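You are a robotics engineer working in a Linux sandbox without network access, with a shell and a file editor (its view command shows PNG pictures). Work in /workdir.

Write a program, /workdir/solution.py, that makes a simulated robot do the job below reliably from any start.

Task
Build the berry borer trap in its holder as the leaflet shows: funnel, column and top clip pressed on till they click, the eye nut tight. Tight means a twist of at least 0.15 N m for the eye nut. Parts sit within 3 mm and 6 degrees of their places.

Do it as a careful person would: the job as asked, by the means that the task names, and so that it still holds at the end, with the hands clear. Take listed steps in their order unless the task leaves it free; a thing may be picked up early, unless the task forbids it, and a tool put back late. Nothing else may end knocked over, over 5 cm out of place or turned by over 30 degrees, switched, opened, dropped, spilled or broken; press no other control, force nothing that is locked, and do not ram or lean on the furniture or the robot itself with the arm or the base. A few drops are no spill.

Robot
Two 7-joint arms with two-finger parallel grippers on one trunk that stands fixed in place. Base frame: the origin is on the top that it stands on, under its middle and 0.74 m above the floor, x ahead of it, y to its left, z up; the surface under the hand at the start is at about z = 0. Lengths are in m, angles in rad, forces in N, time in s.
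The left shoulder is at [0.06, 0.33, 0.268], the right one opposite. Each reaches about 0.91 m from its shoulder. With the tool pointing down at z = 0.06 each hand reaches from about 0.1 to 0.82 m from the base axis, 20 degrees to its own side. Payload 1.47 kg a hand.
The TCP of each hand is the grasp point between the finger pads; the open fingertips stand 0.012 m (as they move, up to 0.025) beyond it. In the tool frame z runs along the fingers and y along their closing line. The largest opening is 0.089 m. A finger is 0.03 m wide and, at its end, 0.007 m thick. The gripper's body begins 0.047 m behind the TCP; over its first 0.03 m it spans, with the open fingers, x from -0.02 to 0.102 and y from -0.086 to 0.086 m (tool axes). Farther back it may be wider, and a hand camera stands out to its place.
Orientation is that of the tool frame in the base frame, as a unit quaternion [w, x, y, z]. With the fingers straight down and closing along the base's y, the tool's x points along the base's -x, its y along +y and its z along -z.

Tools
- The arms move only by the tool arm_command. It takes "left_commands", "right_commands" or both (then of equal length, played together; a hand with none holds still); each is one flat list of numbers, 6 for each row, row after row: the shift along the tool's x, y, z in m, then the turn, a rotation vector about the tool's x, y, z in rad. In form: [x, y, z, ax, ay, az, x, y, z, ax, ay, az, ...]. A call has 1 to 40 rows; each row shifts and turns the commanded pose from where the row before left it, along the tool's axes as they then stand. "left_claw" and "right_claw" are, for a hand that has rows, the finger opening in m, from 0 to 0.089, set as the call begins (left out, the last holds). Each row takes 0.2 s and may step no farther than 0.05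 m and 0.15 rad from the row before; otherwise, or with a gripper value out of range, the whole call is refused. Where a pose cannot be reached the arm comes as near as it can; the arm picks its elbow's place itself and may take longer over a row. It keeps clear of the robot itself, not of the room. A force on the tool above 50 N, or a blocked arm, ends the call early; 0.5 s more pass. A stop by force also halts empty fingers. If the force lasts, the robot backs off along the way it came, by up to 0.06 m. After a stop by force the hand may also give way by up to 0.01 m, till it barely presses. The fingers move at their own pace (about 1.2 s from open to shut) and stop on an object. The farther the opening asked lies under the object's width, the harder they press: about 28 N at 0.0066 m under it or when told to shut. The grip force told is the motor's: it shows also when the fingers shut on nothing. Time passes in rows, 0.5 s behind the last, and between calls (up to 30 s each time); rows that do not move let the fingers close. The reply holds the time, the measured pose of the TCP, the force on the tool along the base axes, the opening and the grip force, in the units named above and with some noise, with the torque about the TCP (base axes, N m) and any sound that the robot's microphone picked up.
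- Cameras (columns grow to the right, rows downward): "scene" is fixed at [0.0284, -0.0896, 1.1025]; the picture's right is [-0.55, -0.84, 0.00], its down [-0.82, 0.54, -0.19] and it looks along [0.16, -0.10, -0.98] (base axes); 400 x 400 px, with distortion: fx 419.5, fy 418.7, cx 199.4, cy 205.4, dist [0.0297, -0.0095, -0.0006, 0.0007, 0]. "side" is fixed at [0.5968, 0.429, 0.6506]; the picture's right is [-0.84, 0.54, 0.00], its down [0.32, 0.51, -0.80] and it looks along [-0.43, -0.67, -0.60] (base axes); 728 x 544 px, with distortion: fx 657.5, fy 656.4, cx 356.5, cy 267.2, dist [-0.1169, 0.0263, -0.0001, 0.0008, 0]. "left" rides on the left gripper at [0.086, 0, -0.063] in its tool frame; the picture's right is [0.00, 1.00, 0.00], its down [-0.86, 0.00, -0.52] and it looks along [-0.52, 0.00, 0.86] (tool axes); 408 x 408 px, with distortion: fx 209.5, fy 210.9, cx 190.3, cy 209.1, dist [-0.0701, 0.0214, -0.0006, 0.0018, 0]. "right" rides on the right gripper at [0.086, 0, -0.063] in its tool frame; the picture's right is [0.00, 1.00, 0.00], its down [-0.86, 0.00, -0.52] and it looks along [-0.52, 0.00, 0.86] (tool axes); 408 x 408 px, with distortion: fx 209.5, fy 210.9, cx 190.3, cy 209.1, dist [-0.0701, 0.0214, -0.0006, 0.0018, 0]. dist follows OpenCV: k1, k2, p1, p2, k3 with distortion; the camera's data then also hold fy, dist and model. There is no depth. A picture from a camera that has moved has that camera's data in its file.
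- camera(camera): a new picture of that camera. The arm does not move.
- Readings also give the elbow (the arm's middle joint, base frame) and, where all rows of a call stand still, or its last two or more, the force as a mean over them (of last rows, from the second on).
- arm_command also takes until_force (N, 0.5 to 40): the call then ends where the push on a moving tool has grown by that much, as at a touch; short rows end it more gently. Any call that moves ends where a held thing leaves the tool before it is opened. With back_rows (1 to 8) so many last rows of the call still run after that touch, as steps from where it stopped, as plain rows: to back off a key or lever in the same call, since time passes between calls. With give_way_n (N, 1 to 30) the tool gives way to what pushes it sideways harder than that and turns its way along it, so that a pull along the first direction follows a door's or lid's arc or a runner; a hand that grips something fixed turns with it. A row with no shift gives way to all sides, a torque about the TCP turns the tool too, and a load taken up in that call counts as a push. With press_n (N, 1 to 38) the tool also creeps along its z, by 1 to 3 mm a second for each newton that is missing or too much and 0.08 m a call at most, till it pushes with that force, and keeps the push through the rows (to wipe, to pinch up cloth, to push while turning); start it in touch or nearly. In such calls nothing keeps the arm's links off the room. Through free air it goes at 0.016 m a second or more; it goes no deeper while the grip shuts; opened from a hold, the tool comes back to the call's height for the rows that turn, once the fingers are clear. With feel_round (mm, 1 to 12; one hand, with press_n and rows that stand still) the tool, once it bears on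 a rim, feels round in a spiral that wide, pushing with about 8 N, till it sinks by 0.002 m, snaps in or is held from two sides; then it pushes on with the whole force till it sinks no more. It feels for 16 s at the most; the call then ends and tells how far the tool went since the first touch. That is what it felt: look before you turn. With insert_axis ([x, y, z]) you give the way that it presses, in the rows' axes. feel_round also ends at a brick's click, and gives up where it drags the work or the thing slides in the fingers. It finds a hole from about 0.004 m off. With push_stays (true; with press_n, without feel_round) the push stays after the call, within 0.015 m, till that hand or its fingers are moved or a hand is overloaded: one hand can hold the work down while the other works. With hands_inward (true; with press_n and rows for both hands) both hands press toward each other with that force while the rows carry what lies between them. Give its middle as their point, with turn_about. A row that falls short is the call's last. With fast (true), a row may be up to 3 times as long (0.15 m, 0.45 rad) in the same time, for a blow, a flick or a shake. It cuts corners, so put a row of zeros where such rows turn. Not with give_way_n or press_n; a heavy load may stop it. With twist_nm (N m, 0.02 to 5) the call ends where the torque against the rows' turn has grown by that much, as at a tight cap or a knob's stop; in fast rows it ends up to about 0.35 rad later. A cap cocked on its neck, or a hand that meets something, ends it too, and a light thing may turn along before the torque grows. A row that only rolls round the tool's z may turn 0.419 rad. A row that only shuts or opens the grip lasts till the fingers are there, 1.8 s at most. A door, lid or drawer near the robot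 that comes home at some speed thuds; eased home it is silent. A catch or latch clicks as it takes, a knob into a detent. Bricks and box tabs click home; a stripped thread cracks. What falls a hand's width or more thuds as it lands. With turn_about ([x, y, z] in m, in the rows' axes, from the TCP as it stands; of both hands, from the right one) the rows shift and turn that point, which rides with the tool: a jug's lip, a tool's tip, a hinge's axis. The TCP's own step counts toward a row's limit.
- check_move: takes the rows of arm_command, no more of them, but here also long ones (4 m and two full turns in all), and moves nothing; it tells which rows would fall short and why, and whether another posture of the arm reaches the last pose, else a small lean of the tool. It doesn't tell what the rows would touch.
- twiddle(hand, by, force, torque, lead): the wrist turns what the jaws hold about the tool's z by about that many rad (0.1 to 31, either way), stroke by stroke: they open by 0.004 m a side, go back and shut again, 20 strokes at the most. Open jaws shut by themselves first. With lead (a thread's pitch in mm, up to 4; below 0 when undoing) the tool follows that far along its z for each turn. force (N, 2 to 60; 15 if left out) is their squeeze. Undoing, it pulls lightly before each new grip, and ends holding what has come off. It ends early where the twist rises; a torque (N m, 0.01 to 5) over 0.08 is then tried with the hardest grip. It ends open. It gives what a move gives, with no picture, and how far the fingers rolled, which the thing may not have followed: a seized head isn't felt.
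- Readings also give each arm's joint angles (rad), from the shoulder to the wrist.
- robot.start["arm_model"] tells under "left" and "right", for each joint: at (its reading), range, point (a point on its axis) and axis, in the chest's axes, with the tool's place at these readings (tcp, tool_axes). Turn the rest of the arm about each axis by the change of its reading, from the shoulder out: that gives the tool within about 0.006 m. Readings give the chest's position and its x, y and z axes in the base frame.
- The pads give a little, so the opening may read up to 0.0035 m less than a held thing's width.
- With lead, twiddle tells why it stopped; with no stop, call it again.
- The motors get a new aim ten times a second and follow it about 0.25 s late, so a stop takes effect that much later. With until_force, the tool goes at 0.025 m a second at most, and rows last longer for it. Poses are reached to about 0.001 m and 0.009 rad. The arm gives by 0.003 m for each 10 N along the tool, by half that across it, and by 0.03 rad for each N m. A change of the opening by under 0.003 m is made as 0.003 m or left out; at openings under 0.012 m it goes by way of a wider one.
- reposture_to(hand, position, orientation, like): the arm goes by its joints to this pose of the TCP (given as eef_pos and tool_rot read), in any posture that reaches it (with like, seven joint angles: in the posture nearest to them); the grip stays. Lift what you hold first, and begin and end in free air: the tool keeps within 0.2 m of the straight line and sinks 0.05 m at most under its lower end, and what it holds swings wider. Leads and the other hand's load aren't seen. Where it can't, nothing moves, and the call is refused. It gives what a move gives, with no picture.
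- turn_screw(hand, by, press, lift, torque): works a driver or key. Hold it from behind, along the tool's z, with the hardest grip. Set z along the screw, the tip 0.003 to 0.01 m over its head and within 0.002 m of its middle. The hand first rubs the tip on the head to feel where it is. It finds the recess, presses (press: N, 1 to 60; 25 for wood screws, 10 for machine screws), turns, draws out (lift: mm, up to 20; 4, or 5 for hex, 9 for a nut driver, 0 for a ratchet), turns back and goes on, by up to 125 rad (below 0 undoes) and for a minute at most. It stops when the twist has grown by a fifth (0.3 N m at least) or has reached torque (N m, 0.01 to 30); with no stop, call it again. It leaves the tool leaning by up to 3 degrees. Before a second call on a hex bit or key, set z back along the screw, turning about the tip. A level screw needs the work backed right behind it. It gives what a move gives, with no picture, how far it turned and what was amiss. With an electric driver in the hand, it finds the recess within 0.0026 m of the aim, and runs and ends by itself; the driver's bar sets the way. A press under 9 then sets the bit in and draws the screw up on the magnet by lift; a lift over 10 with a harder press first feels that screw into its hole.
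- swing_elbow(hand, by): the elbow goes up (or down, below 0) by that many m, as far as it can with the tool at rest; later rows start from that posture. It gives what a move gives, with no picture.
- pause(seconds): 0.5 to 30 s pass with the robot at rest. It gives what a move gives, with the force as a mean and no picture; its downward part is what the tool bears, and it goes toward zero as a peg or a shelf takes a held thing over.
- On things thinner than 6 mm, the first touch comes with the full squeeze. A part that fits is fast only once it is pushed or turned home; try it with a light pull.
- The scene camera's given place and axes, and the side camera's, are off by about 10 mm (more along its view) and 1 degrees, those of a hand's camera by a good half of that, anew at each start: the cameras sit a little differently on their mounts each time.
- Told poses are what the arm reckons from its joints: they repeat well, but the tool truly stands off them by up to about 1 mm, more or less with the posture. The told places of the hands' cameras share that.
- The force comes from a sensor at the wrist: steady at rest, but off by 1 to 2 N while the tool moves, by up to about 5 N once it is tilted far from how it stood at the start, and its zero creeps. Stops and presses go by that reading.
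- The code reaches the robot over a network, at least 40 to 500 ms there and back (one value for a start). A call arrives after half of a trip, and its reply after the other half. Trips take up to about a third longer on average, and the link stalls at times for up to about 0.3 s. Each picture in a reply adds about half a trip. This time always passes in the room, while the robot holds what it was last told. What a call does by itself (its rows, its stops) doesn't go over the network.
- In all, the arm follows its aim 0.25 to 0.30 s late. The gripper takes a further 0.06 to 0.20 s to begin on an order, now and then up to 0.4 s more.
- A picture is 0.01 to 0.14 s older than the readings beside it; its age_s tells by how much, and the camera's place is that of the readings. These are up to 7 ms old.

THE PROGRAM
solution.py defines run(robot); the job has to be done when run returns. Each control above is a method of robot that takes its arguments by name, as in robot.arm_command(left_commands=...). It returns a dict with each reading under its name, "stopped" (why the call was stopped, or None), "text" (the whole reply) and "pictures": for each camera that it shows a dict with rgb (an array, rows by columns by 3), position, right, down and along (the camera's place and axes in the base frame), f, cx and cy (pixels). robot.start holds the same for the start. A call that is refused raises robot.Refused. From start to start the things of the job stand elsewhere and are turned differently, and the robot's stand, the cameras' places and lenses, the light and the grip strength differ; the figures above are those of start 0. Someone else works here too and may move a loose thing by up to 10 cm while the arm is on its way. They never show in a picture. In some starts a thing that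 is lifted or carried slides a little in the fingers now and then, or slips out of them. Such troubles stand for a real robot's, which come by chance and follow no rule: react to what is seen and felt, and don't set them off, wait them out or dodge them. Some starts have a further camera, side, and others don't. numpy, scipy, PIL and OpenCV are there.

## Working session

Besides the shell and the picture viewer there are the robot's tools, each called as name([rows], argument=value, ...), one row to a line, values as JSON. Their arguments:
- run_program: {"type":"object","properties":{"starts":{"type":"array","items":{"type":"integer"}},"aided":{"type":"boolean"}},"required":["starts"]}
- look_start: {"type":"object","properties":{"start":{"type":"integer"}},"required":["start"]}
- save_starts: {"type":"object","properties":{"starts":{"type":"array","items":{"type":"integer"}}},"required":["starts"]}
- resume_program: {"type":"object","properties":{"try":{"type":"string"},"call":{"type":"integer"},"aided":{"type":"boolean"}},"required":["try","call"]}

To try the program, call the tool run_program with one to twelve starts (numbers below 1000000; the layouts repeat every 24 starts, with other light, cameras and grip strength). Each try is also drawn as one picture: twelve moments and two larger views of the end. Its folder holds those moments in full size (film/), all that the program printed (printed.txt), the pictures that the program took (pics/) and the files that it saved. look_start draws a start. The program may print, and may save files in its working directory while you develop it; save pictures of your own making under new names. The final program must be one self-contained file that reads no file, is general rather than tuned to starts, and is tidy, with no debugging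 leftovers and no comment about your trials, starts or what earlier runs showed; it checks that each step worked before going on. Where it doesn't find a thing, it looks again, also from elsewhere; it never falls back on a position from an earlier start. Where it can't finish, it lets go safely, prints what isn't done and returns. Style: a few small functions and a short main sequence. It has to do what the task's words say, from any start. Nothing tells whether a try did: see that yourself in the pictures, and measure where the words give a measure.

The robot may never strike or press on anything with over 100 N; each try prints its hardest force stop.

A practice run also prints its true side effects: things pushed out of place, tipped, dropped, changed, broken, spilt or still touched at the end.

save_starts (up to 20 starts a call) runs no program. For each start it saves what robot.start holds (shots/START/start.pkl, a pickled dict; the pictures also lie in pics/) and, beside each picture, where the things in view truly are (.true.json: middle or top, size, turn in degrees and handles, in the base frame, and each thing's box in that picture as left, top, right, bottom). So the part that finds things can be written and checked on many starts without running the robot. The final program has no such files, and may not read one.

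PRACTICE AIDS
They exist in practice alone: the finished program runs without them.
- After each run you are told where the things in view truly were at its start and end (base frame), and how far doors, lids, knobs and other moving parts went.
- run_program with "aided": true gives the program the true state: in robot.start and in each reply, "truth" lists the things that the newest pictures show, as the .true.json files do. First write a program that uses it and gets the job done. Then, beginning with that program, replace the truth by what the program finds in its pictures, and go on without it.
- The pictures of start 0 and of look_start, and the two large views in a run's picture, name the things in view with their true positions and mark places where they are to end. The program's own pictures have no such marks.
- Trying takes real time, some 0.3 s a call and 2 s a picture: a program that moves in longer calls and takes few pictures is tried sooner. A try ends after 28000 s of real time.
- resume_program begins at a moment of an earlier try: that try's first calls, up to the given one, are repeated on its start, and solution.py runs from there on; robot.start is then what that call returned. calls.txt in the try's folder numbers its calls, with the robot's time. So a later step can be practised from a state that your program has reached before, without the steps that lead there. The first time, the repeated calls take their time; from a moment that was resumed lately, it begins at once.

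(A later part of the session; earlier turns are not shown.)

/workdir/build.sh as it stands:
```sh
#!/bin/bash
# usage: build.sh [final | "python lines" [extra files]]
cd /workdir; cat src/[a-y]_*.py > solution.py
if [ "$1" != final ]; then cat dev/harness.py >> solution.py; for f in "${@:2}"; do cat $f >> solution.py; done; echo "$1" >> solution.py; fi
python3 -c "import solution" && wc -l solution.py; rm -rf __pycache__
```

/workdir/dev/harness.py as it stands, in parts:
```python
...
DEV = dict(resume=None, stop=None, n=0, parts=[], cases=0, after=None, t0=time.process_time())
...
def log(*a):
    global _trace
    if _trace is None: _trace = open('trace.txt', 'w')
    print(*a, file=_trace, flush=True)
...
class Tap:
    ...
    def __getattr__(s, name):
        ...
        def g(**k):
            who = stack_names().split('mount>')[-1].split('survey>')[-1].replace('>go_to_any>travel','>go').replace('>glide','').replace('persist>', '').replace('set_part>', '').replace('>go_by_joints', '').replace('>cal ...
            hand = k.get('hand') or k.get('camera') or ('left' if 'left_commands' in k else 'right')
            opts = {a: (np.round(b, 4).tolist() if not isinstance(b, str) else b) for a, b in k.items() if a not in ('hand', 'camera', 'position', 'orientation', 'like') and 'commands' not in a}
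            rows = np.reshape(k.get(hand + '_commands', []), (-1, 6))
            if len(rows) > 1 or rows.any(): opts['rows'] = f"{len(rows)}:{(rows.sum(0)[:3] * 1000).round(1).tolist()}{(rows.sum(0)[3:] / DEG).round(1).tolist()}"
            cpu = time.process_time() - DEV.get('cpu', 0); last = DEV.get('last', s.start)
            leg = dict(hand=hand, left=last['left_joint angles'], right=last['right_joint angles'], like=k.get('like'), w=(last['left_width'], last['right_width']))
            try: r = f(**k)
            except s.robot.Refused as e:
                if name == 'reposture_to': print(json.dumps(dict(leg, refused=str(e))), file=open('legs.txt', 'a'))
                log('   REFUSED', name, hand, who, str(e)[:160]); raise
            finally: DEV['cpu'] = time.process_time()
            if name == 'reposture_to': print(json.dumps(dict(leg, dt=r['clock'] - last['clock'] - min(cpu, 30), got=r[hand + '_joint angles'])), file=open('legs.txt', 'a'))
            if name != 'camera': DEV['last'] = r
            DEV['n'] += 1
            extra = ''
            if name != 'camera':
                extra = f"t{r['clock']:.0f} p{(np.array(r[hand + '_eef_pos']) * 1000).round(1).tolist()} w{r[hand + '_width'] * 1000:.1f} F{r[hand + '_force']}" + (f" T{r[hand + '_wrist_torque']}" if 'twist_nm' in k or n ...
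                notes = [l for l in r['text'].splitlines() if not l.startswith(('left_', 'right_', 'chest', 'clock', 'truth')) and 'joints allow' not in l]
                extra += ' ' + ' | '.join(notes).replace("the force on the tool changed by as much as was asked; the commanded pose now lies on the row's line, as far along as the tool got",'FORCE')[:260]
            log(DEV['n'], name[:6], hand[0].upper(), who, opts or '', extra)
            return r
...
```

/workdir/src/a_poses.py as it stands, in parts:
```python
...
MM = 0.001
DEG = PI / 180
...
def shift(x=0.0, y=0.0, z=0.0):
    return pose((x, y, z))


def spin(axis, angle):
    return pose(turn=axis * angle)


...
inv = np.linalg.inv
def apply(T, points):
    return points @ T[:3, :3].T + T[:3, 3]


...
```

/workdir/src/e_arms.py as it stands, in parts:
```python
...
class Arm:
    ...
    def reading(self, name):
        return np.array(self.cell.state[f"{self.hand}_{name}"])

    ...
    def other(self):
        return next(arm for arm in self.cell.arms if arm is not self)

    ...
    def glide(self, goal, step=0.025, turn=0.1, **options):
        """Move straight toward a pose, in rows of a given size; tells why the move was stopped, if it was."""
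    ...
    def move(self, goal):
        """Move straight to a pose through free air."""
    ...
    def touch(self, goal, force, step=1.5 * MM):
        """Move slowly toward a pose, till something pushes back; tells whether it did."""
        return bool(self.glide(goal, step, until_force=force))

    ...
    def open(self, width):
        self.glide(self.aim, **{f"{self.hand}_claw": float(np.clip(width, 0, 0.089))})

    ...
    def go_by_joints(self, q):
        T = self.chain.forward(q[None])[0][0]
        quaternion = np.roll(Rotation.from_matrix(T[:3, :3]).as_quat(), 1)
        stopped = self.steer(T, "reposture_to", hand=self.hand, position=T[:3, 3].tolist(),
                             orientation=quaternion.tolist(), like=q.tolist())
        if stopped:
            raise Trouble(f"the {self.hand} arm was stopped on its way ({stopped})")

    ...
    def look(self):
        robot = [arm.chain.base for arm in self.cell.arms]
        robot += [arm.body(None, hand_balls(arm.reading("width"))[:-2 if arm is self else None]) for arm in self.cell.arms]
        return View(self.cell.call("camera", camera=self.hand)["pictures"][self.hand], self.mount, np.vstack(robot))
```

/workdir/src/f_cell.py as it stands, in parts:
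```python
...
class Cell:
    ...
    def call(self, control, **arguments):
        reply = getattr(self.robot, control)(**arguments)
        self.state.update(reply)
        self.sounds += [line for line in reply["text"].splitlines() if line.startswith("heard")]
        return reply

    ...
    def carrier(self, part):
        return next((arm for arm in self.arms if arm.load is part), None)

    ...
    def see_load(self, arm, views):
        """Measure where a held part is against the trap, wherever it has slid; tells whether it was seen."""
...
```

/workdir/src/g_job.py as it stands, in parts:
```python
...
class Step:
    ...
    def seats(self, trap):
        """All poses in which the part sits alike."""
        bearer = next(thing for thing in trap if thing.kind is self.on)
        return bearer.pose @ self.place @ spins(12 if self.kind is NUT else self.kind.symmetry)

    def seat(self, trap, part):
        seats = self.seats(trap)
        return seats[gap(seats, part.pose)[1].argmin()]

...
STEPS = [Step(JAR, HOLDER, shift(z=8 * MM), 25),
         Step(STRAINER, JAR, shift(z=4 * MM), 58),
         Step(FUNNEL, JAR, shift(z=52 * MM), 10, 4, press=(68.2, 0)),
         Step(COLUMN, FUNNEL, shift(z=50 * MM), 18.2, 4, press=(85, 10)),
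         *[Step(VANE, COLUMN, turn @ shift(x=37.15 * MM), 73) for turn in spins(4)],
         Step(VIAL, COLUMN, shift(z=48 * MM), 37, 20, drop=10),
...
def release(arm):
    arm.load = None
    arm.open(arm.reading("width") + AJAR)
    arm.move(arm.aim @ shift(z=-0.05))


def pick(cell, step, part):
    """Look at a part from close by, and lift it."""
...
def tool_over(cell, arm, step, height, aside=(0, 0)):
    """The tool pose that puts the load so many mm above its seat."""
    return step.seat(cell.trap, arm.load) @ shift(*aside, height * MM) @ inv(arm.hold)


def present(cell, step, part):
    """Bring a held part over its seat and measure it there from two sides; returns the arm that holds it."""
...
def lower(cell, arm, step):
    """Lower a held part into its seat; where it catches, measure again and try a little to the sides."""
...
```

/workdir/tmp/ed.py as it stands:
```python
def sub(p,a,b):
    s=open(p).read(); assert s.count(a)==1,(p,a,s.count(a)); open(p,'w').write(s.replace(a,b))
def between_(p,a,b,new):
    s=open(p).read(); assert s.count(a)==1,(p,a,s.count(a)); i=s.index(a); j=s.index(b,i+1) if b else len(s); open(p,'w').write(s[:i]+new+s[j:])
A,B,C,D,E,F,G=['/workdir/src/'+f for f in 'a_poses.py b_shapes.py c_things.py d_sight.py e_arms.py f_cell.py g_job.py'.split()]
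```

```bash
cd /workdir && export OMP_NUM_THREADS=1 OPENBLAS_NUM_THREADS=1; sed -n 255,283p runs/026_start5/trace.txt | grep -v camera | cut -c1-200; grep -E "^(20[0-9]|21[01]) " runs/026_start6/trace.txt | cut -c1-200;  python3 tmp/cs.py 026_start6 29 30 raw
```

```text
208 repost R pick>go  t410 p[324.1, -465.8, 192.0] w16.7 F[0.1, -0.2, -0.3] 
209 repost R pick>go  t411 p[324.4, -465.5, 142.5] w16.7 F[0.1, 0.0, -0.4] 
210 arm_co R pick>open {'right_claw': 0.017} t412 p[324.4, -465.6, 142.4] w16.7 F[0.2, -0.2, -0.2] 
   CASE 29 again vane: True ratings [0.51] moved [-0.5, -3.1, 0.0] turned [-0.0, 0.0, 0.3] cpu 0.1
212 arm_co R pick>grasp>move {'rows': '1:[3.2, 0.5, 14.0][0.0, 0.1, -0.3]'} t413 p[323.9, -469.5, 128.6] w16.7 F[0.1, -0.5, -0.1] 
213 arm_co R pick>grasp>touch {'until_force': 6, 'rows': '12:[-0.1, 0.0, 56.0][-0.0, 0.1, -0.1]'} t417 p[323.8, -468.8, 72.1] w16.7 F[0.0, -0.3, -0.4] 
214 arm_co R pick>grasp>open {'right_claw': 0.0} t418 p[323.9, -468.8, 72.2] w2.7 F[-0.1, -0.3, -0.1] 
215 arm_co R pick {'rows': '4:[0.2, 0.3, -80.0][0.0, 0.0, 0.0]'} t420 p[324.0, -468.3, 152.1] w2.7 F[-0.1, -0.3, -0.6] 
216 repost L present>go_to_any>make_room>retire>go  t423 p[271.7, 542.3, 350.2] w88.8 F[-0.6, -0.5, 0.2] 
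217 repost R present>go  t424 p[384.7, -324.5, 362.7] w2.7 F[-0.1, 0.4, 0.4] 
218 repost R present>go  t426 p[295.7, -215.4, 290.0] w2.7 F[0.0, -0.1, -0.3] 
220 repost L present>watch>look_at>go  t429 p[359.4, -130.0, 230.6] w88.8 F[-0.4, 0.3, -1.4] 
   CASE 30 load vane: True ratings [0.46] moved [0.0, -3.4, -1.2] turned [0.2, 0.0, 0.7] cpu 0.5
222 arm_co R present>move {'rows': '2:[-2.8, -1.0, 28.2][0.0, 0.2, 0.7]'} t431 p[296.9, -212.7, 262.4] w2.7 F[-0.1, -0.1, -0.2] 
225 repost L present>watch>look_at>go  t437 p[351.8, -124.3, 230.3] w88.8 F[-0.4, 0.2, -0.4] 
   CASE 31 load vane: True ratings [0.36] moved [-0.8, -0.7, 1.3] turned [0.2, -1.0, 0.6] cpu 0.8
227 arm_co R lower {'rows': '2:[-0.8, 0.0, 7.6][0.2, 0.9, 0.4]'} t440 p[297.0, -212.3, 254.4] w2.7 F[0.2, 0.0, -0.2] 
228 arm_co R lower>touch {'until_force': 4, 'rows': '40:[-1.1, 0.4, 59.6][0.0, 0.1, 0.1]'} t448 p[297.2, -212.1, 204.4] w2.7 F[-0.1, 0.0, 1.2] stopped in row 37 (right hand): FORCE
229 arm_co R lower {'rows': '1:[-0.4, 0.3, -3.0][0.1, 0.4, 0.3]'} t449 p[297.1, -212.4, 206.6] w2.7 F[-0.2, -0.2, -0.5] 
   CASE 32 load vane: True ratings [0.42] moved [0.5, 37.0, 14.8] turned [0.3, 42.8, -1.8] cpu 0.6
232 arm_co R lower {'rows': '12:[49.8, -0.5, 26.1][-0.6, -42.9, -1.2]'} t453 p[302.0, -240.7, 198.5] w2.7 F[-1.0, 3.5, 2.9] stops so far: 1, the hardest at 60 N | stopped in row 11 (right hand): the f
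200 repost R pick>go  t302 p[354.5, -402.4, 190.1] w88.7 F[-0.1, 0.0, 0.5] 
201 repost R pick>go  t303 p[353.7, -380.4, 142.3] w88.7 F[0.2, -0.3, 0.7] 
202 arm_co R pick>open {'right_claw': 0.017} t305 p[354.1, -380.8, 142.0] w16.7 F[0.0, -0.2, 0.7] 
203 camera R pick>look  
204 arm_co R pick>grasp>move {'rows': '2:[5.1, 2.1, 13.9][0.0, 0.0, -6.7]'} t306 p[351.8, -386.1, 128.9] w16.7 F[0.3, -0.2, 0.4] 
205 arm_co R pick>grasp>touch {'until_force': 6, 'rows': '12:[-0.0, -0.1, 56.1][0.0, 0.0, -0.0]'} t309 p[351.7, -385.9, 72.1] w16.7 F[0.1, -0.2, 0.3] 
206 arm_co R pick>grasp>open {'right_claw': 0.0} t311 p[352.5, -385.8, 72.2] w4.9 F[2.5, 1.0, 0.3] 
207 arm_co R pick {'rows': '4:[0.1, 0.0, -80.0][0.0, 0.0, 0.0]'} t312 p[352.0, -386.0, 152.8] w2.9 F[0.2, -0.7, 0.3] 
208 repost L present>go_to_any>make_room>retire>go  t315 p[331.4, 456.9, 350.4] w10.1 F[-0.4, 0.1, 0.5] 
209 repost R present>go  t316 p[400.8, -286.9, 382.1] w2.9 F[0.0, 0.0, -0.1] 
210 repost R present>go  t318 p[260.3, -125.7, 291.8] w2.9 F[0.0, -0.3, 0.5] 
211 camera R present>look  
```

View /tmp/a.png

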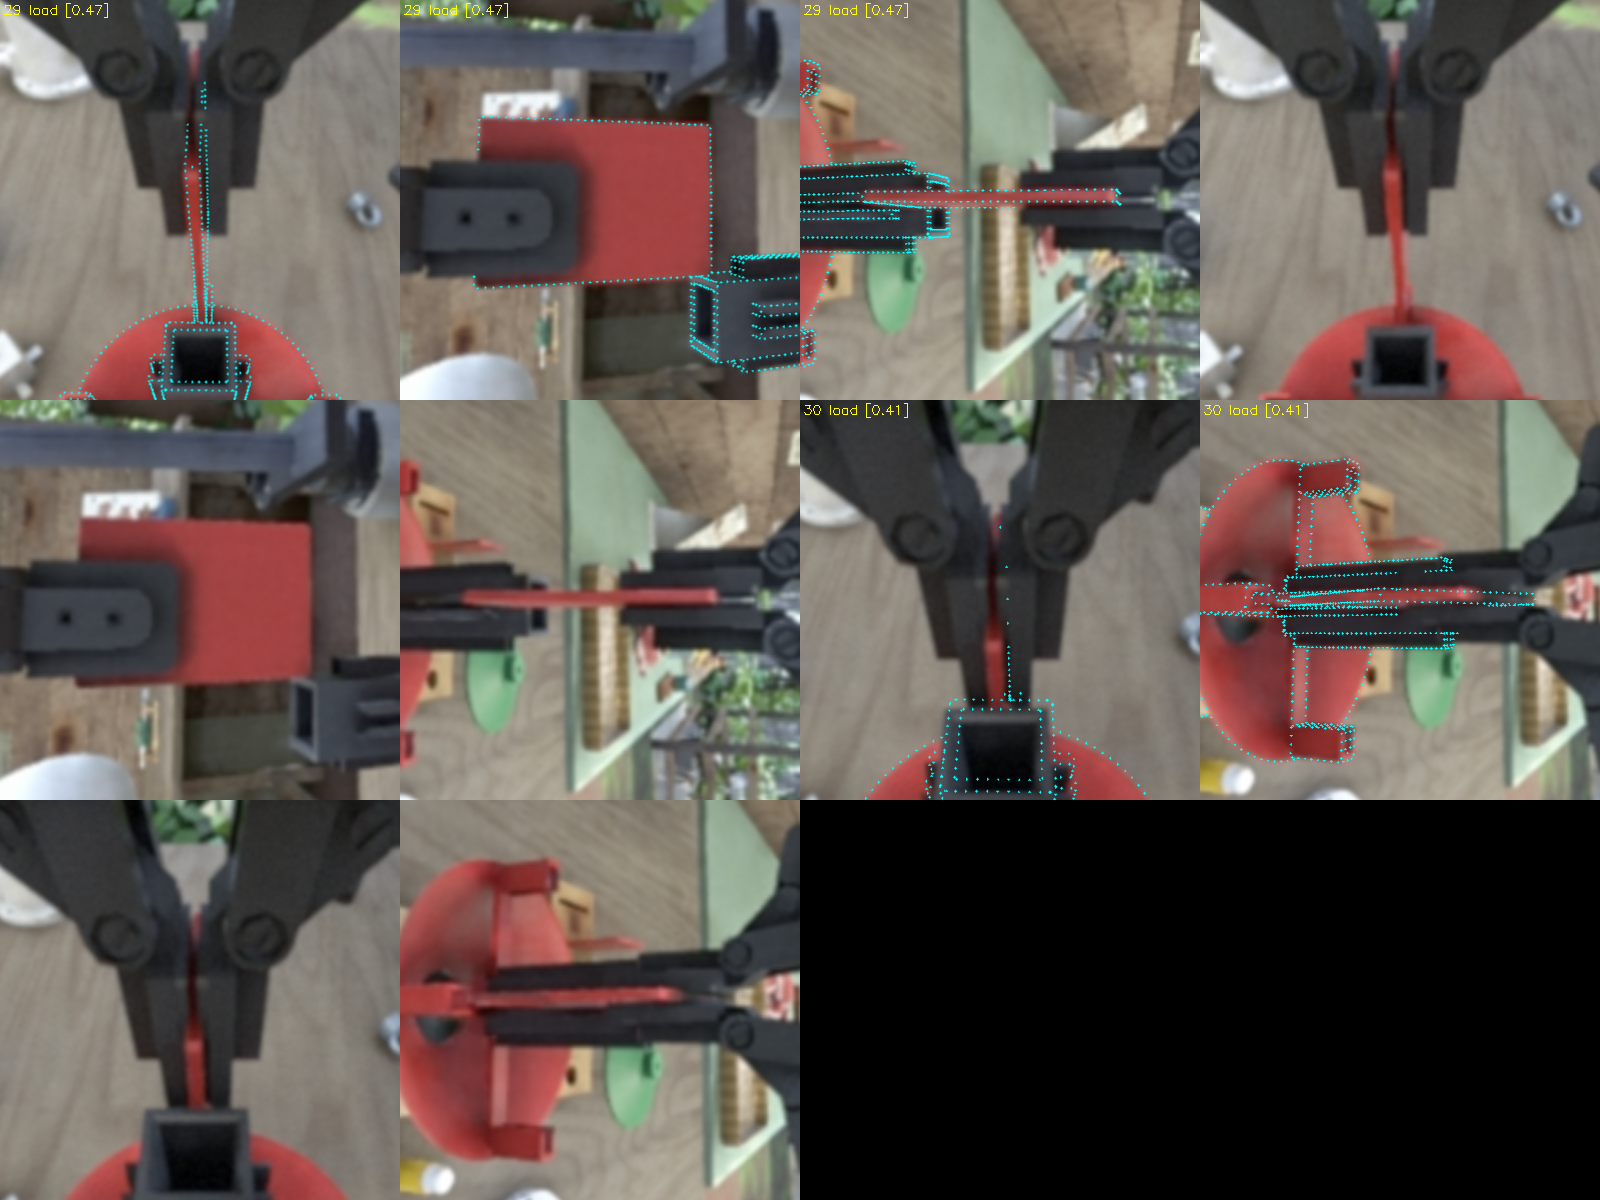

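```bash
cd /workdir && grep -n -E "REFUSED|STEP" runs/026_start6/trace.txt | cut -c1-150; sed -n 198,208p runs/026_start6/calls.txt; grep -c . runs/026_start6/calls.txt; grep -i refus runs/026_start6/calls.txt | head -3
python3 - <<'EOF'
exec(open('/workdir/tmp/ed.py').read())
sub('/workdir/dev/harness.py',"                log('   REFUSED'","                DEV['n'] += 1; log('   REFUSED'")
EOF
cat > dev/vane1.py <<'EOF'
def after(cell, step, part):
    i = DEV['step']
    parts = sorted(DEV['parts'], key=lambda part: [step.kind for step in STEPS].index(part.kind))
    for step, part in list(zip(STEPS, parts))[i:i + 2]:
        pick(cell, step, part)
        arm = present(cell, step, part)
        def corner(): return (apply(inv(step.seats(cell.trap)[0]) @ part.pose, np.array([[-0.021, 0, 0], [0.021, 0, 0]])) * 1000).round(2).tolist()
        for y in (0, 0.6, -0.6, 1.2, -1.2, 1.8, -1.8, 2.4, -2.4, 0):
            sense = np.sign((inv(step.seats(cell.trap)[0]) @ part.pose)[0, 0])
            aside = (0, sense * y * MM)
            arm.glide(tool_over(cell, arm, step, 77, aside), 5 * MM)
            f0 = arm.reading('force'); c0 = min(corner())
            hit = arm.touch(tool_over(cell, arm, step, 69, aside), 1.0, 0.5 * MM)
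            log('PROBE', y, hit, c0, min(corner()), (arm.reading('force') - f0).round(1))
            arm.glide(tool_over(cell, arm, step, 77, aside), 5 * MM)
            if hit: cell.see_load(arm, [arm.look(), arm.other.look()])
        lower(cell, arm, step); release(arm); part.pose = step.seat(cell.trap, part); cell.trap.append(part)
DEV['after'] = after
EOF
./build.sh "DEV['stop']=4; DEV['resume']=('026_start6',4)" dev/vane1.py
```

```text
42:== STEP 0 catch jar after call 28 clock 49 cpu 17
127:== STEP 1 lift strainer after call 99 clock 134 cpu 22
157:== STEP 2 funnel after call 124 clock 172 cpu 25
194:== STEP 3 column after call 156 clock 223 cpu 29
205:   REFUSED reposture_to right present>hand_over>go it found no way there; nothing moved
206:   REFUSED reposture_to right present>hand_over>go it found no way there; nothing moved
207:   REFUSED reposture_to right present>hand_over>go it found no way there; nothing moved
208:   REFUSED reposture_to right present>hand_over>go it found no way there; nothing moved
209:   REFUSED reposture_to right present>hand_over>go it found no way there; nothing moved
210:   REFUSED reposture_to right present>hand_over>go it found no way there; nothing moved
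249:== STEP 4 vane after call 199 clock 298 cpu 38
198 298.5 s camera
199 298.6 s camera
200 302.0 s reposture_to
201 303.2 s reposture_to
202 305.0 s arm_command
203 305.0 s camera
204 306.2 s arm_command
205 309.2 s arm_command
206 310.6 s arm_command
207 311.9 s arm_command
208 314.8 s reposture_to
451
1638 solution.py
```

```bash
cd /workdir && python3 - <<'EOF'
exec(open('/workdir/tmp/ed.py').read())
sub('/workdir/dev/harness.py',"                DEV['n'] += 1; log('   REFUSED'","                log('   REFUSED'")
EOF
./build.sh "DEV['stop']=4; DEV['resume']=('026_start6',4)" dev/vane1.py; sed -n 42,127p runs/026_start6/trace.txt | grep -v camera | grep -E "CASE|touch" | cut -c1-200
```

```text
1638 solution.py
   CASE 1 again catch jar: True ratings [0.51] moved [-0.2, -0.4, 0.0] turned [-0.1, -0.0, 0.9] cpu 0.1
35 arm_co L pick>grasp>touch {'until_force': 6, 'rows': '12:[0.0, 0.2, 56.0][-0.0, 0.0, -0.1]'} t77 p[184.2, -249.8, 57.5] w64.1 F[-0.5, 0.0, -0.1] 
   CASE 2 load catch jar: True ratings [0.45] moved [-0.7, 0.5, 1.0] turned [-0.2, -0.1, 0.2] cpu 0.2
   CASE 3 load catch jar: True ratings [0.4] moved [1.9, -0.3, 0.0] turned [-0.0, 0.6, 0.6] cpu 0.3
49 arm_co L lower>touch {'until_force': 4, 'rows': '21:[7.8, -0.3, 30.1][0.0, 0.0, -0.1]'} t94 p[259.6, -161.5, 76.3] w50.0 F[1.2, -0.4, -0.9] stopped in row 14 (left hand): FORCE
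   CASE 4 load catch jar: True ratings [0.35] moved [-1.5, -0.3, -0.4] turned [1.2, -0.4, 0.6] cpu 0.3
54 arm_co L lower>touch {'until_force': 4, 'rows': '11:[4.2, -0.1, 15.4][0.0, -0.0, 0.0]'} t99 p[260.1, -161.4, 72.3] w50.0 F[2.2, 0.9, -1.6] stopped in row 7 (left hand): FORCE
   CASE 5 load catch jar: True ratings [0.34] moved [0.1, 0.8, 0.0] turned [0.7, -0.5, 0.2] cpu 0.3
59 arm_co L lower>touch {'until_force': 4, 'rows': '8:[1.9, 0.4, 11.4][0.1, -0.3, 0.1]'} t102 p[260.7, -160.6, 75.0] w50.0 F[1.1, 2.0, -0.2] stopped in row 3 (left hand): FORCE
   CASE 6 load catch jar: True ratings [0.33] moved [-0.0, -0.3, 0.0] turned [-0.2, 0.2, 0.2] cpu 0.3
64 arm_co L lower>touch {'until_force': 4, 'rows': '10:[3.0, -1.1, 13.3][-0.1, -0.3, 0.2]'} t105 p[260.5, -161.0, 77.2] w50.0 F[0.7, 0.6, -0.4] stopped in row 3 (left hand): FORCE
   CASE 7 load catch jar: True ratings [0.36] moved [-0.1, 0.1, 0.0] turned [-0.1, -0.1, 0.1] cpu 0.3
69 arm_co L lower>touch {'until_force': 4, 'rows': '11:[4.4, -0.0, 15.8][0.1, -0.1, 0.1]'} t109 p[260.7, -160.6, 80.0] w50.0 F[1.2, 3.0, 0.0] stopped in row 3 (left hand): FORCE
   CASE 8 load catch jar: True ratings [0.36] moved [0.1, -0.2, -0.1] turned [-0.0, -0.1, -0.1] cpu 0.3
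74 arm_co L lower>touch {'until_force': 4, 'rows': '13:[3.5, -0.4, 17.8][0.2, -0.4, 0.0]'} t112 p[260.4, -161.0, 81.8] w50.0 F[0.5, 0.9, -0.2] stopped in row 3 (left hand): FORCE
   CASE 9 load catch jar: True ratings [0.31] moved [-0.0, 0.1, 0.2] turned [-0.2, 0.3, 0.3] cpu 0.3
79 arm_co L lower>touch {'until_force': 4, 'rows': '14:[5.7, 0.1, 20.2][-0.0, 0.1, 0.1]'} t115 p[261.0, -160.6, 84.5] w50.0 F[0.6, 2.8, 0.3] stopped in row 3 (left hand): FORCE
   CASE 10 load catch jar: True ratings [0.31] moved [-0.0, 0.1, -0.5] turned [0.3, 0.1, 0.1] cpu 0.3
84 arm_co L lower>touch {'until_force': 4, 'rows': '15:[4.4, -1.1, 20.7][0.2, -0.6, 0.2]'} t119 p[260.3, -161.1, 85.4] w50.0 F[0.6, 1.3, -0.5] stopped in row 3 (left hand): FORCE
   CASE 11 load catch jar: True ratings [0.34] moved [-0.4, -4.2, 0.0] turned [-2.2, -0.3, -0.7] cpu 0.3
89 arm_co L lower>touch {'until_force': 4, 'rows': '18:[8.5, 1.0, 24.9][-0.2, 0.9, -0.4]'} t124 p[260.9, -161.3, 78.0] w50.0 F[-0.3, -2.9, -1.3] stopped in row 10 (left hand): FORCE
   CASE 12 load catch jar: True ratings [0.31] moved [0.3, 3.8, 0.6] turned [1.7, -0.1, -0.0] cpu 0.3
94 arm_co L lower>touch {'until_force': 4, 'rows': '13:[5.5, -0.9, 18.6][0.2, -0.2, -0.1]'} t129 p[260.7, -161.3, 65.8] w50.0 F[1.8, -7.5, 2.6] 
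   CASE 13 seated catch jar: True ratings [0.52] moved [0.5, -1.0, -1.0] turned [-0.1, 0.2, -0.7] cpu 0.1
```

resume_program(try="026_start6", call=199)

```text
start 6: the program ran to its end; ended at 456 s after 120 calls; force stops 0; side effects: none; picture: runs/027_start6/film.png
truly, at the start (base frame, m): catch jar middle [0.183, -0.251, 0.031], turned 171.0 degrees; lift strainer middle [0.349, 0.252, 0.039], turned -137.0 degrees; trap vane middle [0.245, -0.379, 0.04], turned -91.0 degrees; trap vane middle [0.281, -0.379, 0.04], turned -91.0 degrees; trap vane middle [0.317, -0.38, 0.04], turned -91.0 degrees; trap vane middle [0.353, -0.381, 0.04], turned -91.0 degrees; lure vial middle [0.171, -0.194, 0.026], turned -71.0 degrees; rain roof middle [0.203, -0.543, 0.016], turned 175.0 degrees; trap funnel middle [0.201, 0.076, 0.038], turned -128.0 degrees; slotted column middle [0.386, -0.199, 0.018], turned 156.0 degrees; top clip middle [0.103, -0.1, 0.029], turned -48.0 degrees; eye nut middle [0.432, 0.069, 0.008], turned 37.0 degrees; leaflet middle [0.601, -0.125, 0.133], turned -101.0 degrees
truly, at the end (base frame, m): catch jar middle [0.26, -0.165, 0.041], turned 179.0 degrees; lift strainer middle [0.261, -0.186, 0.07], turned 179.0 degrees; trap vane middle [0.245, -0.379, 0.04], turned -91.0 degrees; trap vane middle [0.281, -0.379, 0.04], turned -91.0 degrees; trap vane middle [0.317, -0.38, 0.04], turned -91.0 degrees; trap vane middle [0.233, 0.079, 0.002], turned -166.0 degrees; lure vial middle [0.171, -0.194, 0.026], turned -71.0 degrees; rain roof middle [0.203, -0.543, 0.016], turned 175.0 degrees; trap funnel middle [0.26, -0.226, 0.077], turned -125.0 degrees; slotted column middle [0.26, -0.28, 0.082], turned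 179.0 degrees; top clip middle [0.103, -0.1, 0.029], turned -48.0 degrees; eye nut middle [0.432, 0.069, 0.008], turned 37.0 degrees
Stopped: the vane catches 43 mm above its seat. Not done: vane, vane, vane, vane, lure vial, top clip, rain roof, eye nut.
```

```bash
cd /workdir && grep -E "PROBE|CASE|!!|lower" runs/027_start6/trace.txt | cut -c1-200
```

```text
   CASE 1 again vane: True ratings [0.46] moved [-3.4, -5.0, 0.0] turned [-0.0, 0.0, -0.2] cpu 0.1
   CASE 2 load vane: True ratings [0.49] moved [-1.2, 4.8, 1.2] turned [-0.1, 0.4, -0.8] cpu 0.5
   CASE 3 load vane: True ratings [0.46] moved [0.5, 0.1, -0.1] turned [0.1, -0.4, 0.3] cpu 0.7
PROBE 0 False [-21.62, -0.04, 77.23] [-21.2, 0.12, 68.73] [ 0.  -0.3 -0.3]
PROBE 0.6 False [-21.42, 0.07, 76.73] [-21.41, 0.52, 68.64] [ 0.  -0.1  0.5]
PROBE -0.6 False [-20.03, -0.29, 76.54] [-20.41, -0.45, 69.43] [ 0.3 -0.1 -0.1]
PROBE 1.2 False [-21.35, 0.97, 77.71] [-21.62, 1.22, 68.66] [ 0.  -0.5 -0.1]
PROBE -1.2 True [-20.6, -1.56, 76.63] [-20.6, -1.68, 72.9] [ 0.1 -0.2  1. ]
   CASE 4 load vane: True ratings [0.39] moved [0.1, -0.9, -1.0] turned [0.0, 0.3, 0.1] cpu 0.5
PROBE 1.8 True [-21.6, 2.53, 76.45] [-21.31, 2.21, 73.04] [0.1 0.  0.5]
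   CASE 5 load vane: True ratings [0.42] moved [-0.1, 1.6, -7.4] turned [-0.1, -10.7, -0.1] cpu 0.5
PROBE -1.8 True [-20.73, -1.76, 77.36] [-20.77, -1.44, 74.26] [-0.5  0.1  0.8]
   CASE 6 load vane: True ratings [0.36] moved [-0.0, 17.5, 2.1] turned [0.3, 13.3, 1.4] cpu 0.5
PROBE 2.4 True [-17.7, -0.42, 85.09] [-18.5, 0.27, 84.67] [  0.1  -2.  -11. ]
   CASE 7 load vane: True ratings [0.4] moved [-0.7, -17.0, -2.0] turned [-0.5, -11.5, -1.1] cpu 0.5
PROBE -2.4 True [-20.72, -1.53, 80.03] [-20.71, -1.85, 79.62] [  2.3   0.7 -19.8]
   CASE 8 load vane: True ratings [0.37] moved [0.0, -1.6, 2.3] turned [-0.1, 3.6, -0.1] cpu 0.5
PROBE 0 True [-20.06, -1.03, 82.54] [-20.97, -0.65, 82.35] [  0.2   0.3 -11.3]
   CASE 9 load vane: True ratings [0.38] moved [0.1, 0.4, -0.6] turned [0.1, 0.0, -0.1] cpu 0.5
262 arm_co R after>lower {'rows': '2:[-0.3, -0.1, 5.8][-0.0, 0.6, 0.1]'} t382 p[262.3, -128.4, 260.8] w2.9 F[-1.1, 0.2, 17.6] 
263 arm_co R after>lower>touch {'until_force': 4, 'rows': '40:[-4.7, -0.1, 59.0][-0.1, -0.0, -0.1]'} t383 p[261.9, -128.7, 260.6] w2.9 F[-0.1, -0.3, 1.1] stopped in row 3 (right hand): FORCE
264 arm_co R after>lower {'rows': '1:[1.0, -0.0, -2.9][0.3, 0.1, -0.0]'} t384 p[261.0, -131.3, 263.8] w2.9 F[0.1, 0.1, 0.1] 
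265 camera R after>lower>look  
266 camera L after>lower>look  
   CASE 10 load vane: True ratings [0.38] moved [-0.2, 1.1, -0.6] turned [-0.1, -1.4, 0.0] cpu 0.5
267 arm_co R after>lower {'rows': '1:[-0.2, -0.9, -0.8][-0.3, 0.9, 0.1]'} t385 p[262.5, -130.9, 265.1] w2.9 F[0.2, -0.2, 0.0] 
268 arm_co R after>lower>touch {'until_force': 4, 'rows': '40:[-6.7, -0.5, 58.8][0.1, 0.1, 0.1]'} t387 p[261.9, -130.4, 260.7] w2.9 F[0.0, -0.1, 0.9] stopped in row 5 (right hand): FORCE
269 arm_co R after>lower {'rows': '1:[0.9, 0.1, -2.9][0.3, 0.3, 0.2]'} t388 p[261.7, -131.1, 263.8] w2.9 F[0.3, -0.1, 0.0] 
270 camera R after>lower>look  
271 camera L after>lower>look  
   CASE 11 load vane: True ratings [0.4] moved [0.2, -0.5, -0.1] turned [-0.1, -1.1, 0.1] cpu 0.5
272 arm_co R after>lower {'rows': '1:[-2.0, 0.2, -0.3][-0.1, 1.1, 0.0]'} t389 p[261.3, -129.4, 263.5] w2.9 F[0.2, -0.2, 0.2] 
273 arm_co R after>lower>touch {'until_force': 4, 'rows': '40:[-8.1, -0.7, 58.9][-0.0, 0.0, -0.0]'} t391 p[261.6, -129.1, 260.1] w2.9 F[-0.1, -0.5, 0.7] stopped in row 5 (right hand): FORCE
274 arm_co R after>lower {'rows': '1:[0.3, -0.0, -3.0][0.0, -0.0, -0.1]'} t392 p[261.7, -129.3, 263.1] w2.9 F[0.1, -0.1, 0.0] 
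275 camera R after>lower>look  
276 camera L after>lower>look  
   CASE 12 load vane: True ratings [0.42] moved [-0.1, 8.4, -17.3] turned [0.3, -16.9, -0.2] cpu 0.5
277 arm_co R after>lower {'rows': '4:[-1.6, 0.1, -18.5][0.3, 16.9, 0.1]'} t394 p[262.1, -123.5, 281.3] w2.9 F[-0.1, 0.1, -0.1] 
278 arm_co R after>lower>touch {'until_force': 4, 'rows': '40:[-24.7, -0.3, 53.8][0.0, -0.0, 0.0]'} t398 p[262.8, -122.5, 255.9] w2.9 F[0.4, 0.2, 0.4] stopped in row 20 (right hand): FORCE
279 arm_co R after>lower {'rows': '1:[1.7, 0.9, -2.5][0.0, 0.1, 0.0]'} t399 p[260.9, -123.3, 259.2] w2.9 F[-0.1, 0.0, -0.2] 
280 camera R after>lower>look  
281 camera L after>lower>look  
   CASE 13 load vane: True ratings [0.38] moved [0.0, -1.7, 23.2] turned [-0.1, 33.6, -0.5] cpu 0.5
282 arm_co R after>lower {'rows': '6:[11.3, 0.4, 25.4][0.2, -33.7, -0.9]'} t402 p[264.2, -136.8, 258.0] w3.2 F[-6.1, -2.9, 35.9] 
283 arm_co R after>lower>touch {'until_force': 4, 'rows': '40:[11.4, 2.6, 58.3][-0.5, 0.5, 0.2]'} t403 p[264.3, -136.2, 256.0] w2.9 F[0.2, -0.3, 0.1] stopped in row 4 (right hand): FORCE
284 arm_co R after>lower {'rows': '2:[2.3, 3.3, -3.6][-1.0, 1.0, 0.3]'} t404 p[260.9, -138.8, 260.4] w2.9 F[0.4, -0.2, 0.1] 
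285 camera R after>lower>look  
286 camera L after>lower>look  
   CASE 14 load vane: True ratings [0.44] moved [0.1, 1.5, -3.6] turned [0.4, -12.8, 0.1] cpu 0.5
287 arm_co R after>lower {'rows': '3:[-6.7, -0.2, -3.2][0.0, 13.1, 0.3]'} t406 p[261.8, -132.6, 264.2] w2.9 F[0.1, 0.0, 0.3] 
288 arm_co R after>lower>touch {'until_force': 4, 'rows': '40:[-4.0, 0.2, 59.0][0.1, -0.0, -0.0]'} t409 p[261.9, -132.7, 252.3] w2.9 F[0.2, -0.2, 0.8] stopped in row 10 (right hand): FORCE
289 arm_co R after>lower {'rows': '1:[-0.2, 0.8, -3.0][0.3, -0.2, -0.0]'} t409 p[260.5, -132.2, 255.5] w2.9 F[0.2, -0.1, -0.1] 
290 camera R after>lower>look  
291 camera L after>lower>look  
   CASE 15 load vane: True ratings [0.42] moved [0.1, -6.0, 7.8] turned [-0.4, 10.3, 0.4] cpu 0.5
292 arm_co R after>lower {'rows': '2:[-1.7, 1.5, 7.9][-0.4, -10.3, 0.4]'} t411 p[260.3, -129.3, 254.7] w2.9 F[0.2, -0.8, 10.7] 
293 arm_co R after>lower>touch {'until_force': 4, 'rows': '40:[7.7, 0.5, 58.6][-0.2, -0.0, 0.1]'} t412 p[260.0, -130.0, 254.3] w2.9 F[0.2, 0.0, -0.2] stopped in row 3 (right hand): FORCE
294 arm_co R after>lower {'rows': '1:[0.4, 0.5, -3.1][-0.4, 0.1, 0.1]'} t413 p[259.0, -131.6, 257.7] w2.9 F[0.5, -0.3, 0.2] 
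295 camera R after>lower>look  
296 camera L after>lower>look  
   CASE 16 load vane: True ratings [0.46] moved [-0.1, 4.6, 2.6] turned [-0.2, 2.0, -0.3] cpu 0.5
297 arm_co R after>lower {'rows': '2:[8.0, -2.5, 2.1][-0.2, -2.1, -0.3]'} t415 p[260.9, -139.1, 254.9] w2.9 F[-0.2, 0.4, 0.9] 
298 arm_co R after>lower>touch {'until_force': 4, 'rows': '40:[8.8, -0.7, 59.3][0.0, 0.0, -0.1]'} t416 p[261.0, -139.1, 254.9] w2.9 F[-0.2, 0.1, 1.1] stopped in row 3 (right hand): FORCE
299 arm_co R after>lower {'rows': '1:[-0.9, -0.6, -2.9][0.2, -0.0, -0.3]'} t417 p[261.3, -138.4, 257.7] w2.9 F[0.4, -0.1, 0.0] 
300 camera R after>lower>look  
301 camera L after>lower>look  
   CASE 17 load vane: True ratings [0.44] moved [0.1, 0.4, 0.3] turned [-0.3, 5.7, 0.6] cpu 0.5
302 arm_co R after>lower {'rows': '1:[0.3, -0.3, 1.0][-0.1, -5.6, 0.8]'} t418 p[262.0, -138.4, 256.8] w2.9 F[0.4, 0.0, 0.1] 
303 arm_co R after>lower>touch {'until_force': 4, 'rows': '40:[14.5, -0.7, 57.4][0.0, -0.0, -0.0]'} t427 p[261.4, -140.0, 198.9] w2.9 F[0.3, 0.3, 0.4] 
304 arm_co R after>lower>touch {'until_force': 4, 'rows': '23:[6.7, -1.1, 33.3][0.2, -0.2, 0.0]'} t428 p[261.6, -139.9, 197.9] w2.9 F[-0.1, 0.6, 1.5] stopped in row 4 (right hand): FORCE
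305 arm_co R after>lower {'rows': '1:[-2.2, -0.4, -2.5][0.1, -0.2, 0.0]'} t429 p[261.2, -138.6, 200.5] w2.9 F[0.3, 0.3, 0.2] 
306 camera R after>lower>look  
307 camera L after>lower>look  
   CASE 18 load vane: True ratings [0.44] moved [0.6, 9.9, -4.7] turned [0.0, 29.1, 1.1] cpu 0.4
308 arm_co R after>lower {'rows': '6:[26.2, 1.7, -4.8][0.5, -29.8, 1.2]'} t432 p[261.6, -159.7, 202.1] w2.9 F[0.4, 25.4, 22.2] 
309 arm_co R after>lower>touch {'until_force': 4, 'rows': '31:[34.3, 2.0, 29.2][-0.6, 0.5, 0.7]'} t434 p[261.8, -156.9, 203.1] w2.9 F[0.4, 8.1, 2.1] stopped in row 2 (right hand): FORCE
310 arm_co R after>lower {'rows': '2:[3.2, 2.3, -7.6][-0.7, 0.5, 1.1]'} t435 p[259.7, -166.8, 207.3] w2.9 F[0.7, 1.3, 4.5] heard: pop
311 camera R after>lower>look  
312 camera L after>lower>look  
   CASE 19 load vane: True ratings [0.3] moved [-0.3, -0.3, 3.1] turned [-0.1, 6.1, 0.6] cpu 0.4
313 arm_co R after>lower {'rows': '9:[-31.6, 1.1, -31.4][0.4, -6.7, 0.3]'} t438 p[259.1, -167.9, 249.8] w2.9 F[0.3, 0.3, 0.1] 
!! Stopped: the vane catches 43 mm above its seat. Not done: vane, vane, vane, vane, lure vial, top clip, rain roof, eye nut.
```

```bash
cd /workdir; cat > dev/vane1.py <<'EOF'
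def lag(arm, what):
    ps = [arm.cell.call('camera', camera=arm.hand)['pictures'][arm.hand] for _ in range(2)]
    arm.cell.call('pause', seconds=1.0); ps.append(arm.cell.call('camera', camera=arm.hand)['pictures'][arm.hand])
    g = [cv2.cvtColor(p['rgb'], cv2.COLOR_RGB2GRAY) for p in ps]
    pts = cv2.goodFeaturesToTrack(g[2][230:], 60, 0.03, 8) + np.float32([0, 230])
    out = []
    for k in (0, 1):
        q, ok, _ = cv2.calcOpticalFlowPyrLK(g[2], g[k], pts, None)
        out.append((ps[k]['age_s'], np.median((q - pts)[ok == 1], 0).round(2).tolist(), ((np.array(ps[k]['position']) - ps[2]['position']) * 1000).round(1).tolist()))
    log('PROBE lag', what, out)
def after(cell, step, part):
    i = DEV['step']
    parts = sorted(DEV['parts'], key=lambda part: [step.kind for step in STEPS].index(part.kind))
    for step, part in list(zip(STEPS, parts))[i:i + 2]:
        pick(cell, step, part); lag(cell.carrier(part), 'lift')
        arm = present(cell, step, part)
        q = arm.other.posture; arm.other.move(arm.other.aim @ shift(z=-0.06)); lag(arm.other, 'move'); arm.other.go_by_joints(q); lag(arm.other, 'joints')
        S = step.seats(cell.trap)[0]
        def corner(): return max((apply(inv(S) @ part.pose, np.array([[-0.0245, 0, 0], [0.0245, 0, 0]])) * 1000 - [24.5, 0, 0]).round(2).tolist())
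        sense = np.sign((inv(S) @ part.pose)[0, 0])
        def over(h, x, yaw): return S @ shift((x - 24.5) * MM) @ spin(Z, yaw * DEG) @ shift(24.5 * MM) @ inv(S) @ tool_over(cell, arm, step, h)
        arm.glide(over(77, 0, 0), 5 * MM)
        log('PROBE in', arm.touch(over(32, -0.8, 0), 1.5), corner())
        for x, yaw in [(-0.8, 0), (0, 0), (0.5, 0), (1, 0), (1.5, 0), (2, 0), (-0.8, 1), (-0.8, 2), (-0.8, 3), (-0.8, -1), (-0.8, -2), (-0.8, -3), (-0.8, 0)]:
            arm.glide(over(31, x, yaw), 5 * MM, until_force=4)
            f0 = arm.reading('force')
            hit = arm.touch(over(22, x, yaw), 1.0, 0.5 * MM)
            log('PROBE', x, yaw, hit, corner(), (arm.reading('force') - f0).round(1))
            arm.glide(over(31, x, yaw), 5 * MM)
        arm.touch(over(-2, -0.5, 0), 2); release(arm); part.pose = step.seat(cell.trap, part); cell.trap.append(part)
DEV['after'] = after
EOF
./build.sh "DEV['stop']=4; DEV['resume']=('026_start6',4)" dev/vane1.py
```

```text
1651 solution.py
```

resume_program(try="026_start6", call=199)

```text
start 6: the program ran to its end; ended at 491 s after 154 calls; force stops 0; side effects: none; picture: runs/028_start6/film.png
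truly, at the start (base frame, m): catch jar middle [0.183, -0.251, 0.031], turned 171.0 degrees; lift strainer middle [0.349, 0.252, 0.039], turned -137.0 degrees; trap vane middle [0.245, -0.379, 0.04], turned -91.0 degrees; trap vane middle [0.281, -0.379, 0.04], turned -91.0 degrees; trap vane middle [0.317, -0.38, 0.04], turned -91.0 degrees; trap vane middle [0.353, -0.381, 0.04], turned -91.0 degrees; lure vial middle [0.171, -0.194, 0.026], turned -71.0 degrees; rain roof middle [0.203, -0.543, 0.016], turned 175.0 degrees; trap funnel middle [0.201, 0.076, 0.038], turned -128.0 degrees; slotted column middle [0.386, -0.199, 0.018], turned 156.0 degrees; top clip middle [0.103, -0.1, 0.029], turned -48.0 degrees; eye nut middle [0.432, 0.069, 0.008], turned 37.0 degrees; leaflet middle [0.601, -0.125, 0.133], turned -101.0 degrees
truly, at the end (base frame, m): catch jar middle [0.261, -0.164, 0.039], turned 179.0 degrees; lift strainer middle [0.26, -0.164, 0.051], turned 178.0 degrees; trap vane middle [0.245, -0.379, 0.04], turned -91.0 degrees; trap vane middle [0.281, -0.379, 0.04], turned -91.0 degrees; trap vane middle [0.223, -0.163, 0.146], turned -1.0 degrees; trap vane middle [0.261, -0.127, 0.146], turned -91.0 degrees; lure vial middle [0.171, -0.194, 0.026], turned -71.0 degrees; rain roof middle [0.203, -0.543, 0.016], turned 175.0 degrees; trap funnel middle [0.261, -0.164, 0.098], turned -91.0 degrees; slotted column middle [0.261, -0.164, 0.153], turned 179.0 degrees; top clip middle [0.103, -0.1, 0.029], turned -48.0 degrees; eye nut middle [0.432, 0.069, 0.008], turned 37.0 degrees; leaflet middle [0.601, -0.125, 0.133], turned -101.0 degrees
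```

```bash
cd /workdir && grep -E "PROBE|CASE|!!" runs/028_start6/trace.txt | cut -c1-230
```

```text
   CASE 1 again vane: True ratings [0.36] moved [-1.9, -4.9, -0.0] turned [0.0, -0.0, 5.5] cpu 0.1
PROBE lag lift [(0.027, [0.09000000357627869, -0.10999999940395355], [0.1, 0.0, 0.4]), (0.05, [0.1599999964237213, -0.09000000357627869], [0.1, 0.0, 0.3])]
   CASE 2 load vane: True ratings [0.32] moved [-0.7, 4.1, 0.6] turned [0.4, 0.8, 0.6] cpu 0.4
   CASE 3 load vane: True ratings [0.49] moved [-0.4, 0.1, -0.5] turned [-0.7, -0.5, -0.9] cpu 0.7
PROBE lag move [(0.043, [0.17000000178813934, -0.3199999928474426], [0.1, 0.3, 0.3]), (0.032, [0.12999999523162842, -0.25999999046325684], [0.1, 0.3, 0.2])]
PROBE lag joints [(0.02, [-0.009999999776482582, 0.3400000035762787], [0.0, 0.0, -0.1]), (0.029, [-0.07999999821186066, 0.27000001072883606], [-0.1, -0.1, -0.1])]
PROBE in False [0.3, 0.24, 32.05]
PROBE -0.8 0 True [0.42, 0.06, 29.65] [0.2 0.4 0.5]
PROBE 0 0 True [-0.17, -0.46, 29.74] [0.2 0.3 0.1]
PROBE 0.5 0 False [0.14, 0.63, 21.77] [ 0.3  0.  -0.5]
PROBE 1 0 False [1.24, 0.37, 20.47] [ 0.1 -0.1  0.6]
PROBE 1.5 0 False [1.35, -0.91, 21.64] [0.1 0.  0.1]
PROBE 2 0 True [3.13, -0.72, 25.96] [-0.1 -0.3  0.9]
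PROBE -0.8 1 True [-0.9, 0.82, 29.28] [0.1 0.4 0.4]
PROBE -0.8 2 True [-0.86, 2.22, 29.76] [-0.3  0.1  0.4]
PROBE -0.8 3 True [-0.47, 1.87, 29.69] [ 0.  -0.1  0.7]
PROBE -0.8 -1 True [-0.95, -0.93, 29.46] [ 0.  -0.1  0.1]
PROBE -0.8 -2 True [-0.94, -1.51, 29.56] [0.2 0.1 0.6]
PROBE -0.8 -3 True [-1.37, -3.01, 30.15] [0.2 0.2 0.5]
PROBE -0.8 0 True [-0.48, 0.31, 29.37] [0.  0.1 0.4]
   CASE 4 again vane: True ratings [0.47] moved [-3.3, -4.3, 0.0] turned [-0.0, 0.0, -0.4] cpu 0.1
PROBE lag lift [(0.046, [-0.27000001072883606, -0.17000000178813934], [0.0, 0.0, 0.3]), (0.022, [-0.019999999552965164, -0.12999999523162842], [0.0, 0.0, 0.2])]
   CASE 5 load vane: True ratings [0.44] moved [-5.1, -1.3, -4.2] turned [-0.0, -0.3, -0.6] cpu 0.4
   CASE 6 load vane: True ratings [0.51] moved [-0.2, 0.5, 4.9] turned [0.0, 0.8, 0.4] cpu 0.7
PROBE lag move [(0.027, [0.11999999731779099, 0.03999999910593033], [0.0, 0.1, 0.2]), (0.017, [0.07000000029802322, 0.05999999865889549], [0.1, 0.1, 0.1])]
PROBE lag joints [(0.038, [-0.2199999988079071, -0.20000000298023224], [-0.2, -0.1, -0.2]), (0.038, [-0.15000000596046448, -0.15000000596046448], [-0.2, -0.1, -0.1])]
PROBE in False [0.52, 0.46, 31.97]
PROBE -0.8 0 True [-0.85, -0.35, 30.46] [-0.2  0.   0. ]
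PROBE 0 0 True [-0.33, 0.32, 30.42] [-0.1 -0.3  0.3]
PROBE 0.5 0 True [0.78, -0.36, 30.33] [0.2 0.2 0.4]
PROBE 1 0 False [0.67, 0.68, 21.5] [-0.1  0.6  0.2]
PROBE 1.5 0 True [1.3, 0.47, 24.83] [ 0.2 -0.1  1.3]
PROBE 2 0 True [1.68, -0.2, 25.18] [0.3 0.1 0.2]
PROBE -0.8 1 True [-0.17, 0.39, 30.47] [-0.1  0.1  0.4]
PROBE -0.8 2 True [-1.07, 1.02, 30.52] [-0.2  0.   0.5]
PROBE -0.8 3 True [-0.93, 2.55, 30.52] [-0.2 -0.1  0.6]
PROBE -0.8 -1 True [-0.52, -0.18, 29.85] [0.  0.1 0.4]
PROBE -0.8 -2 True [-0.46, -1.97, 30.58] [ 0.1 -0.1  0.6]
PROBE -0.8 -3 True [-1.23, -2.45, 30.18] [0.  0.1 0.1]
PROBE -0.8 0 True [-0.79, 0.21, 30.48] [-0.3  0.1  0.2]
```

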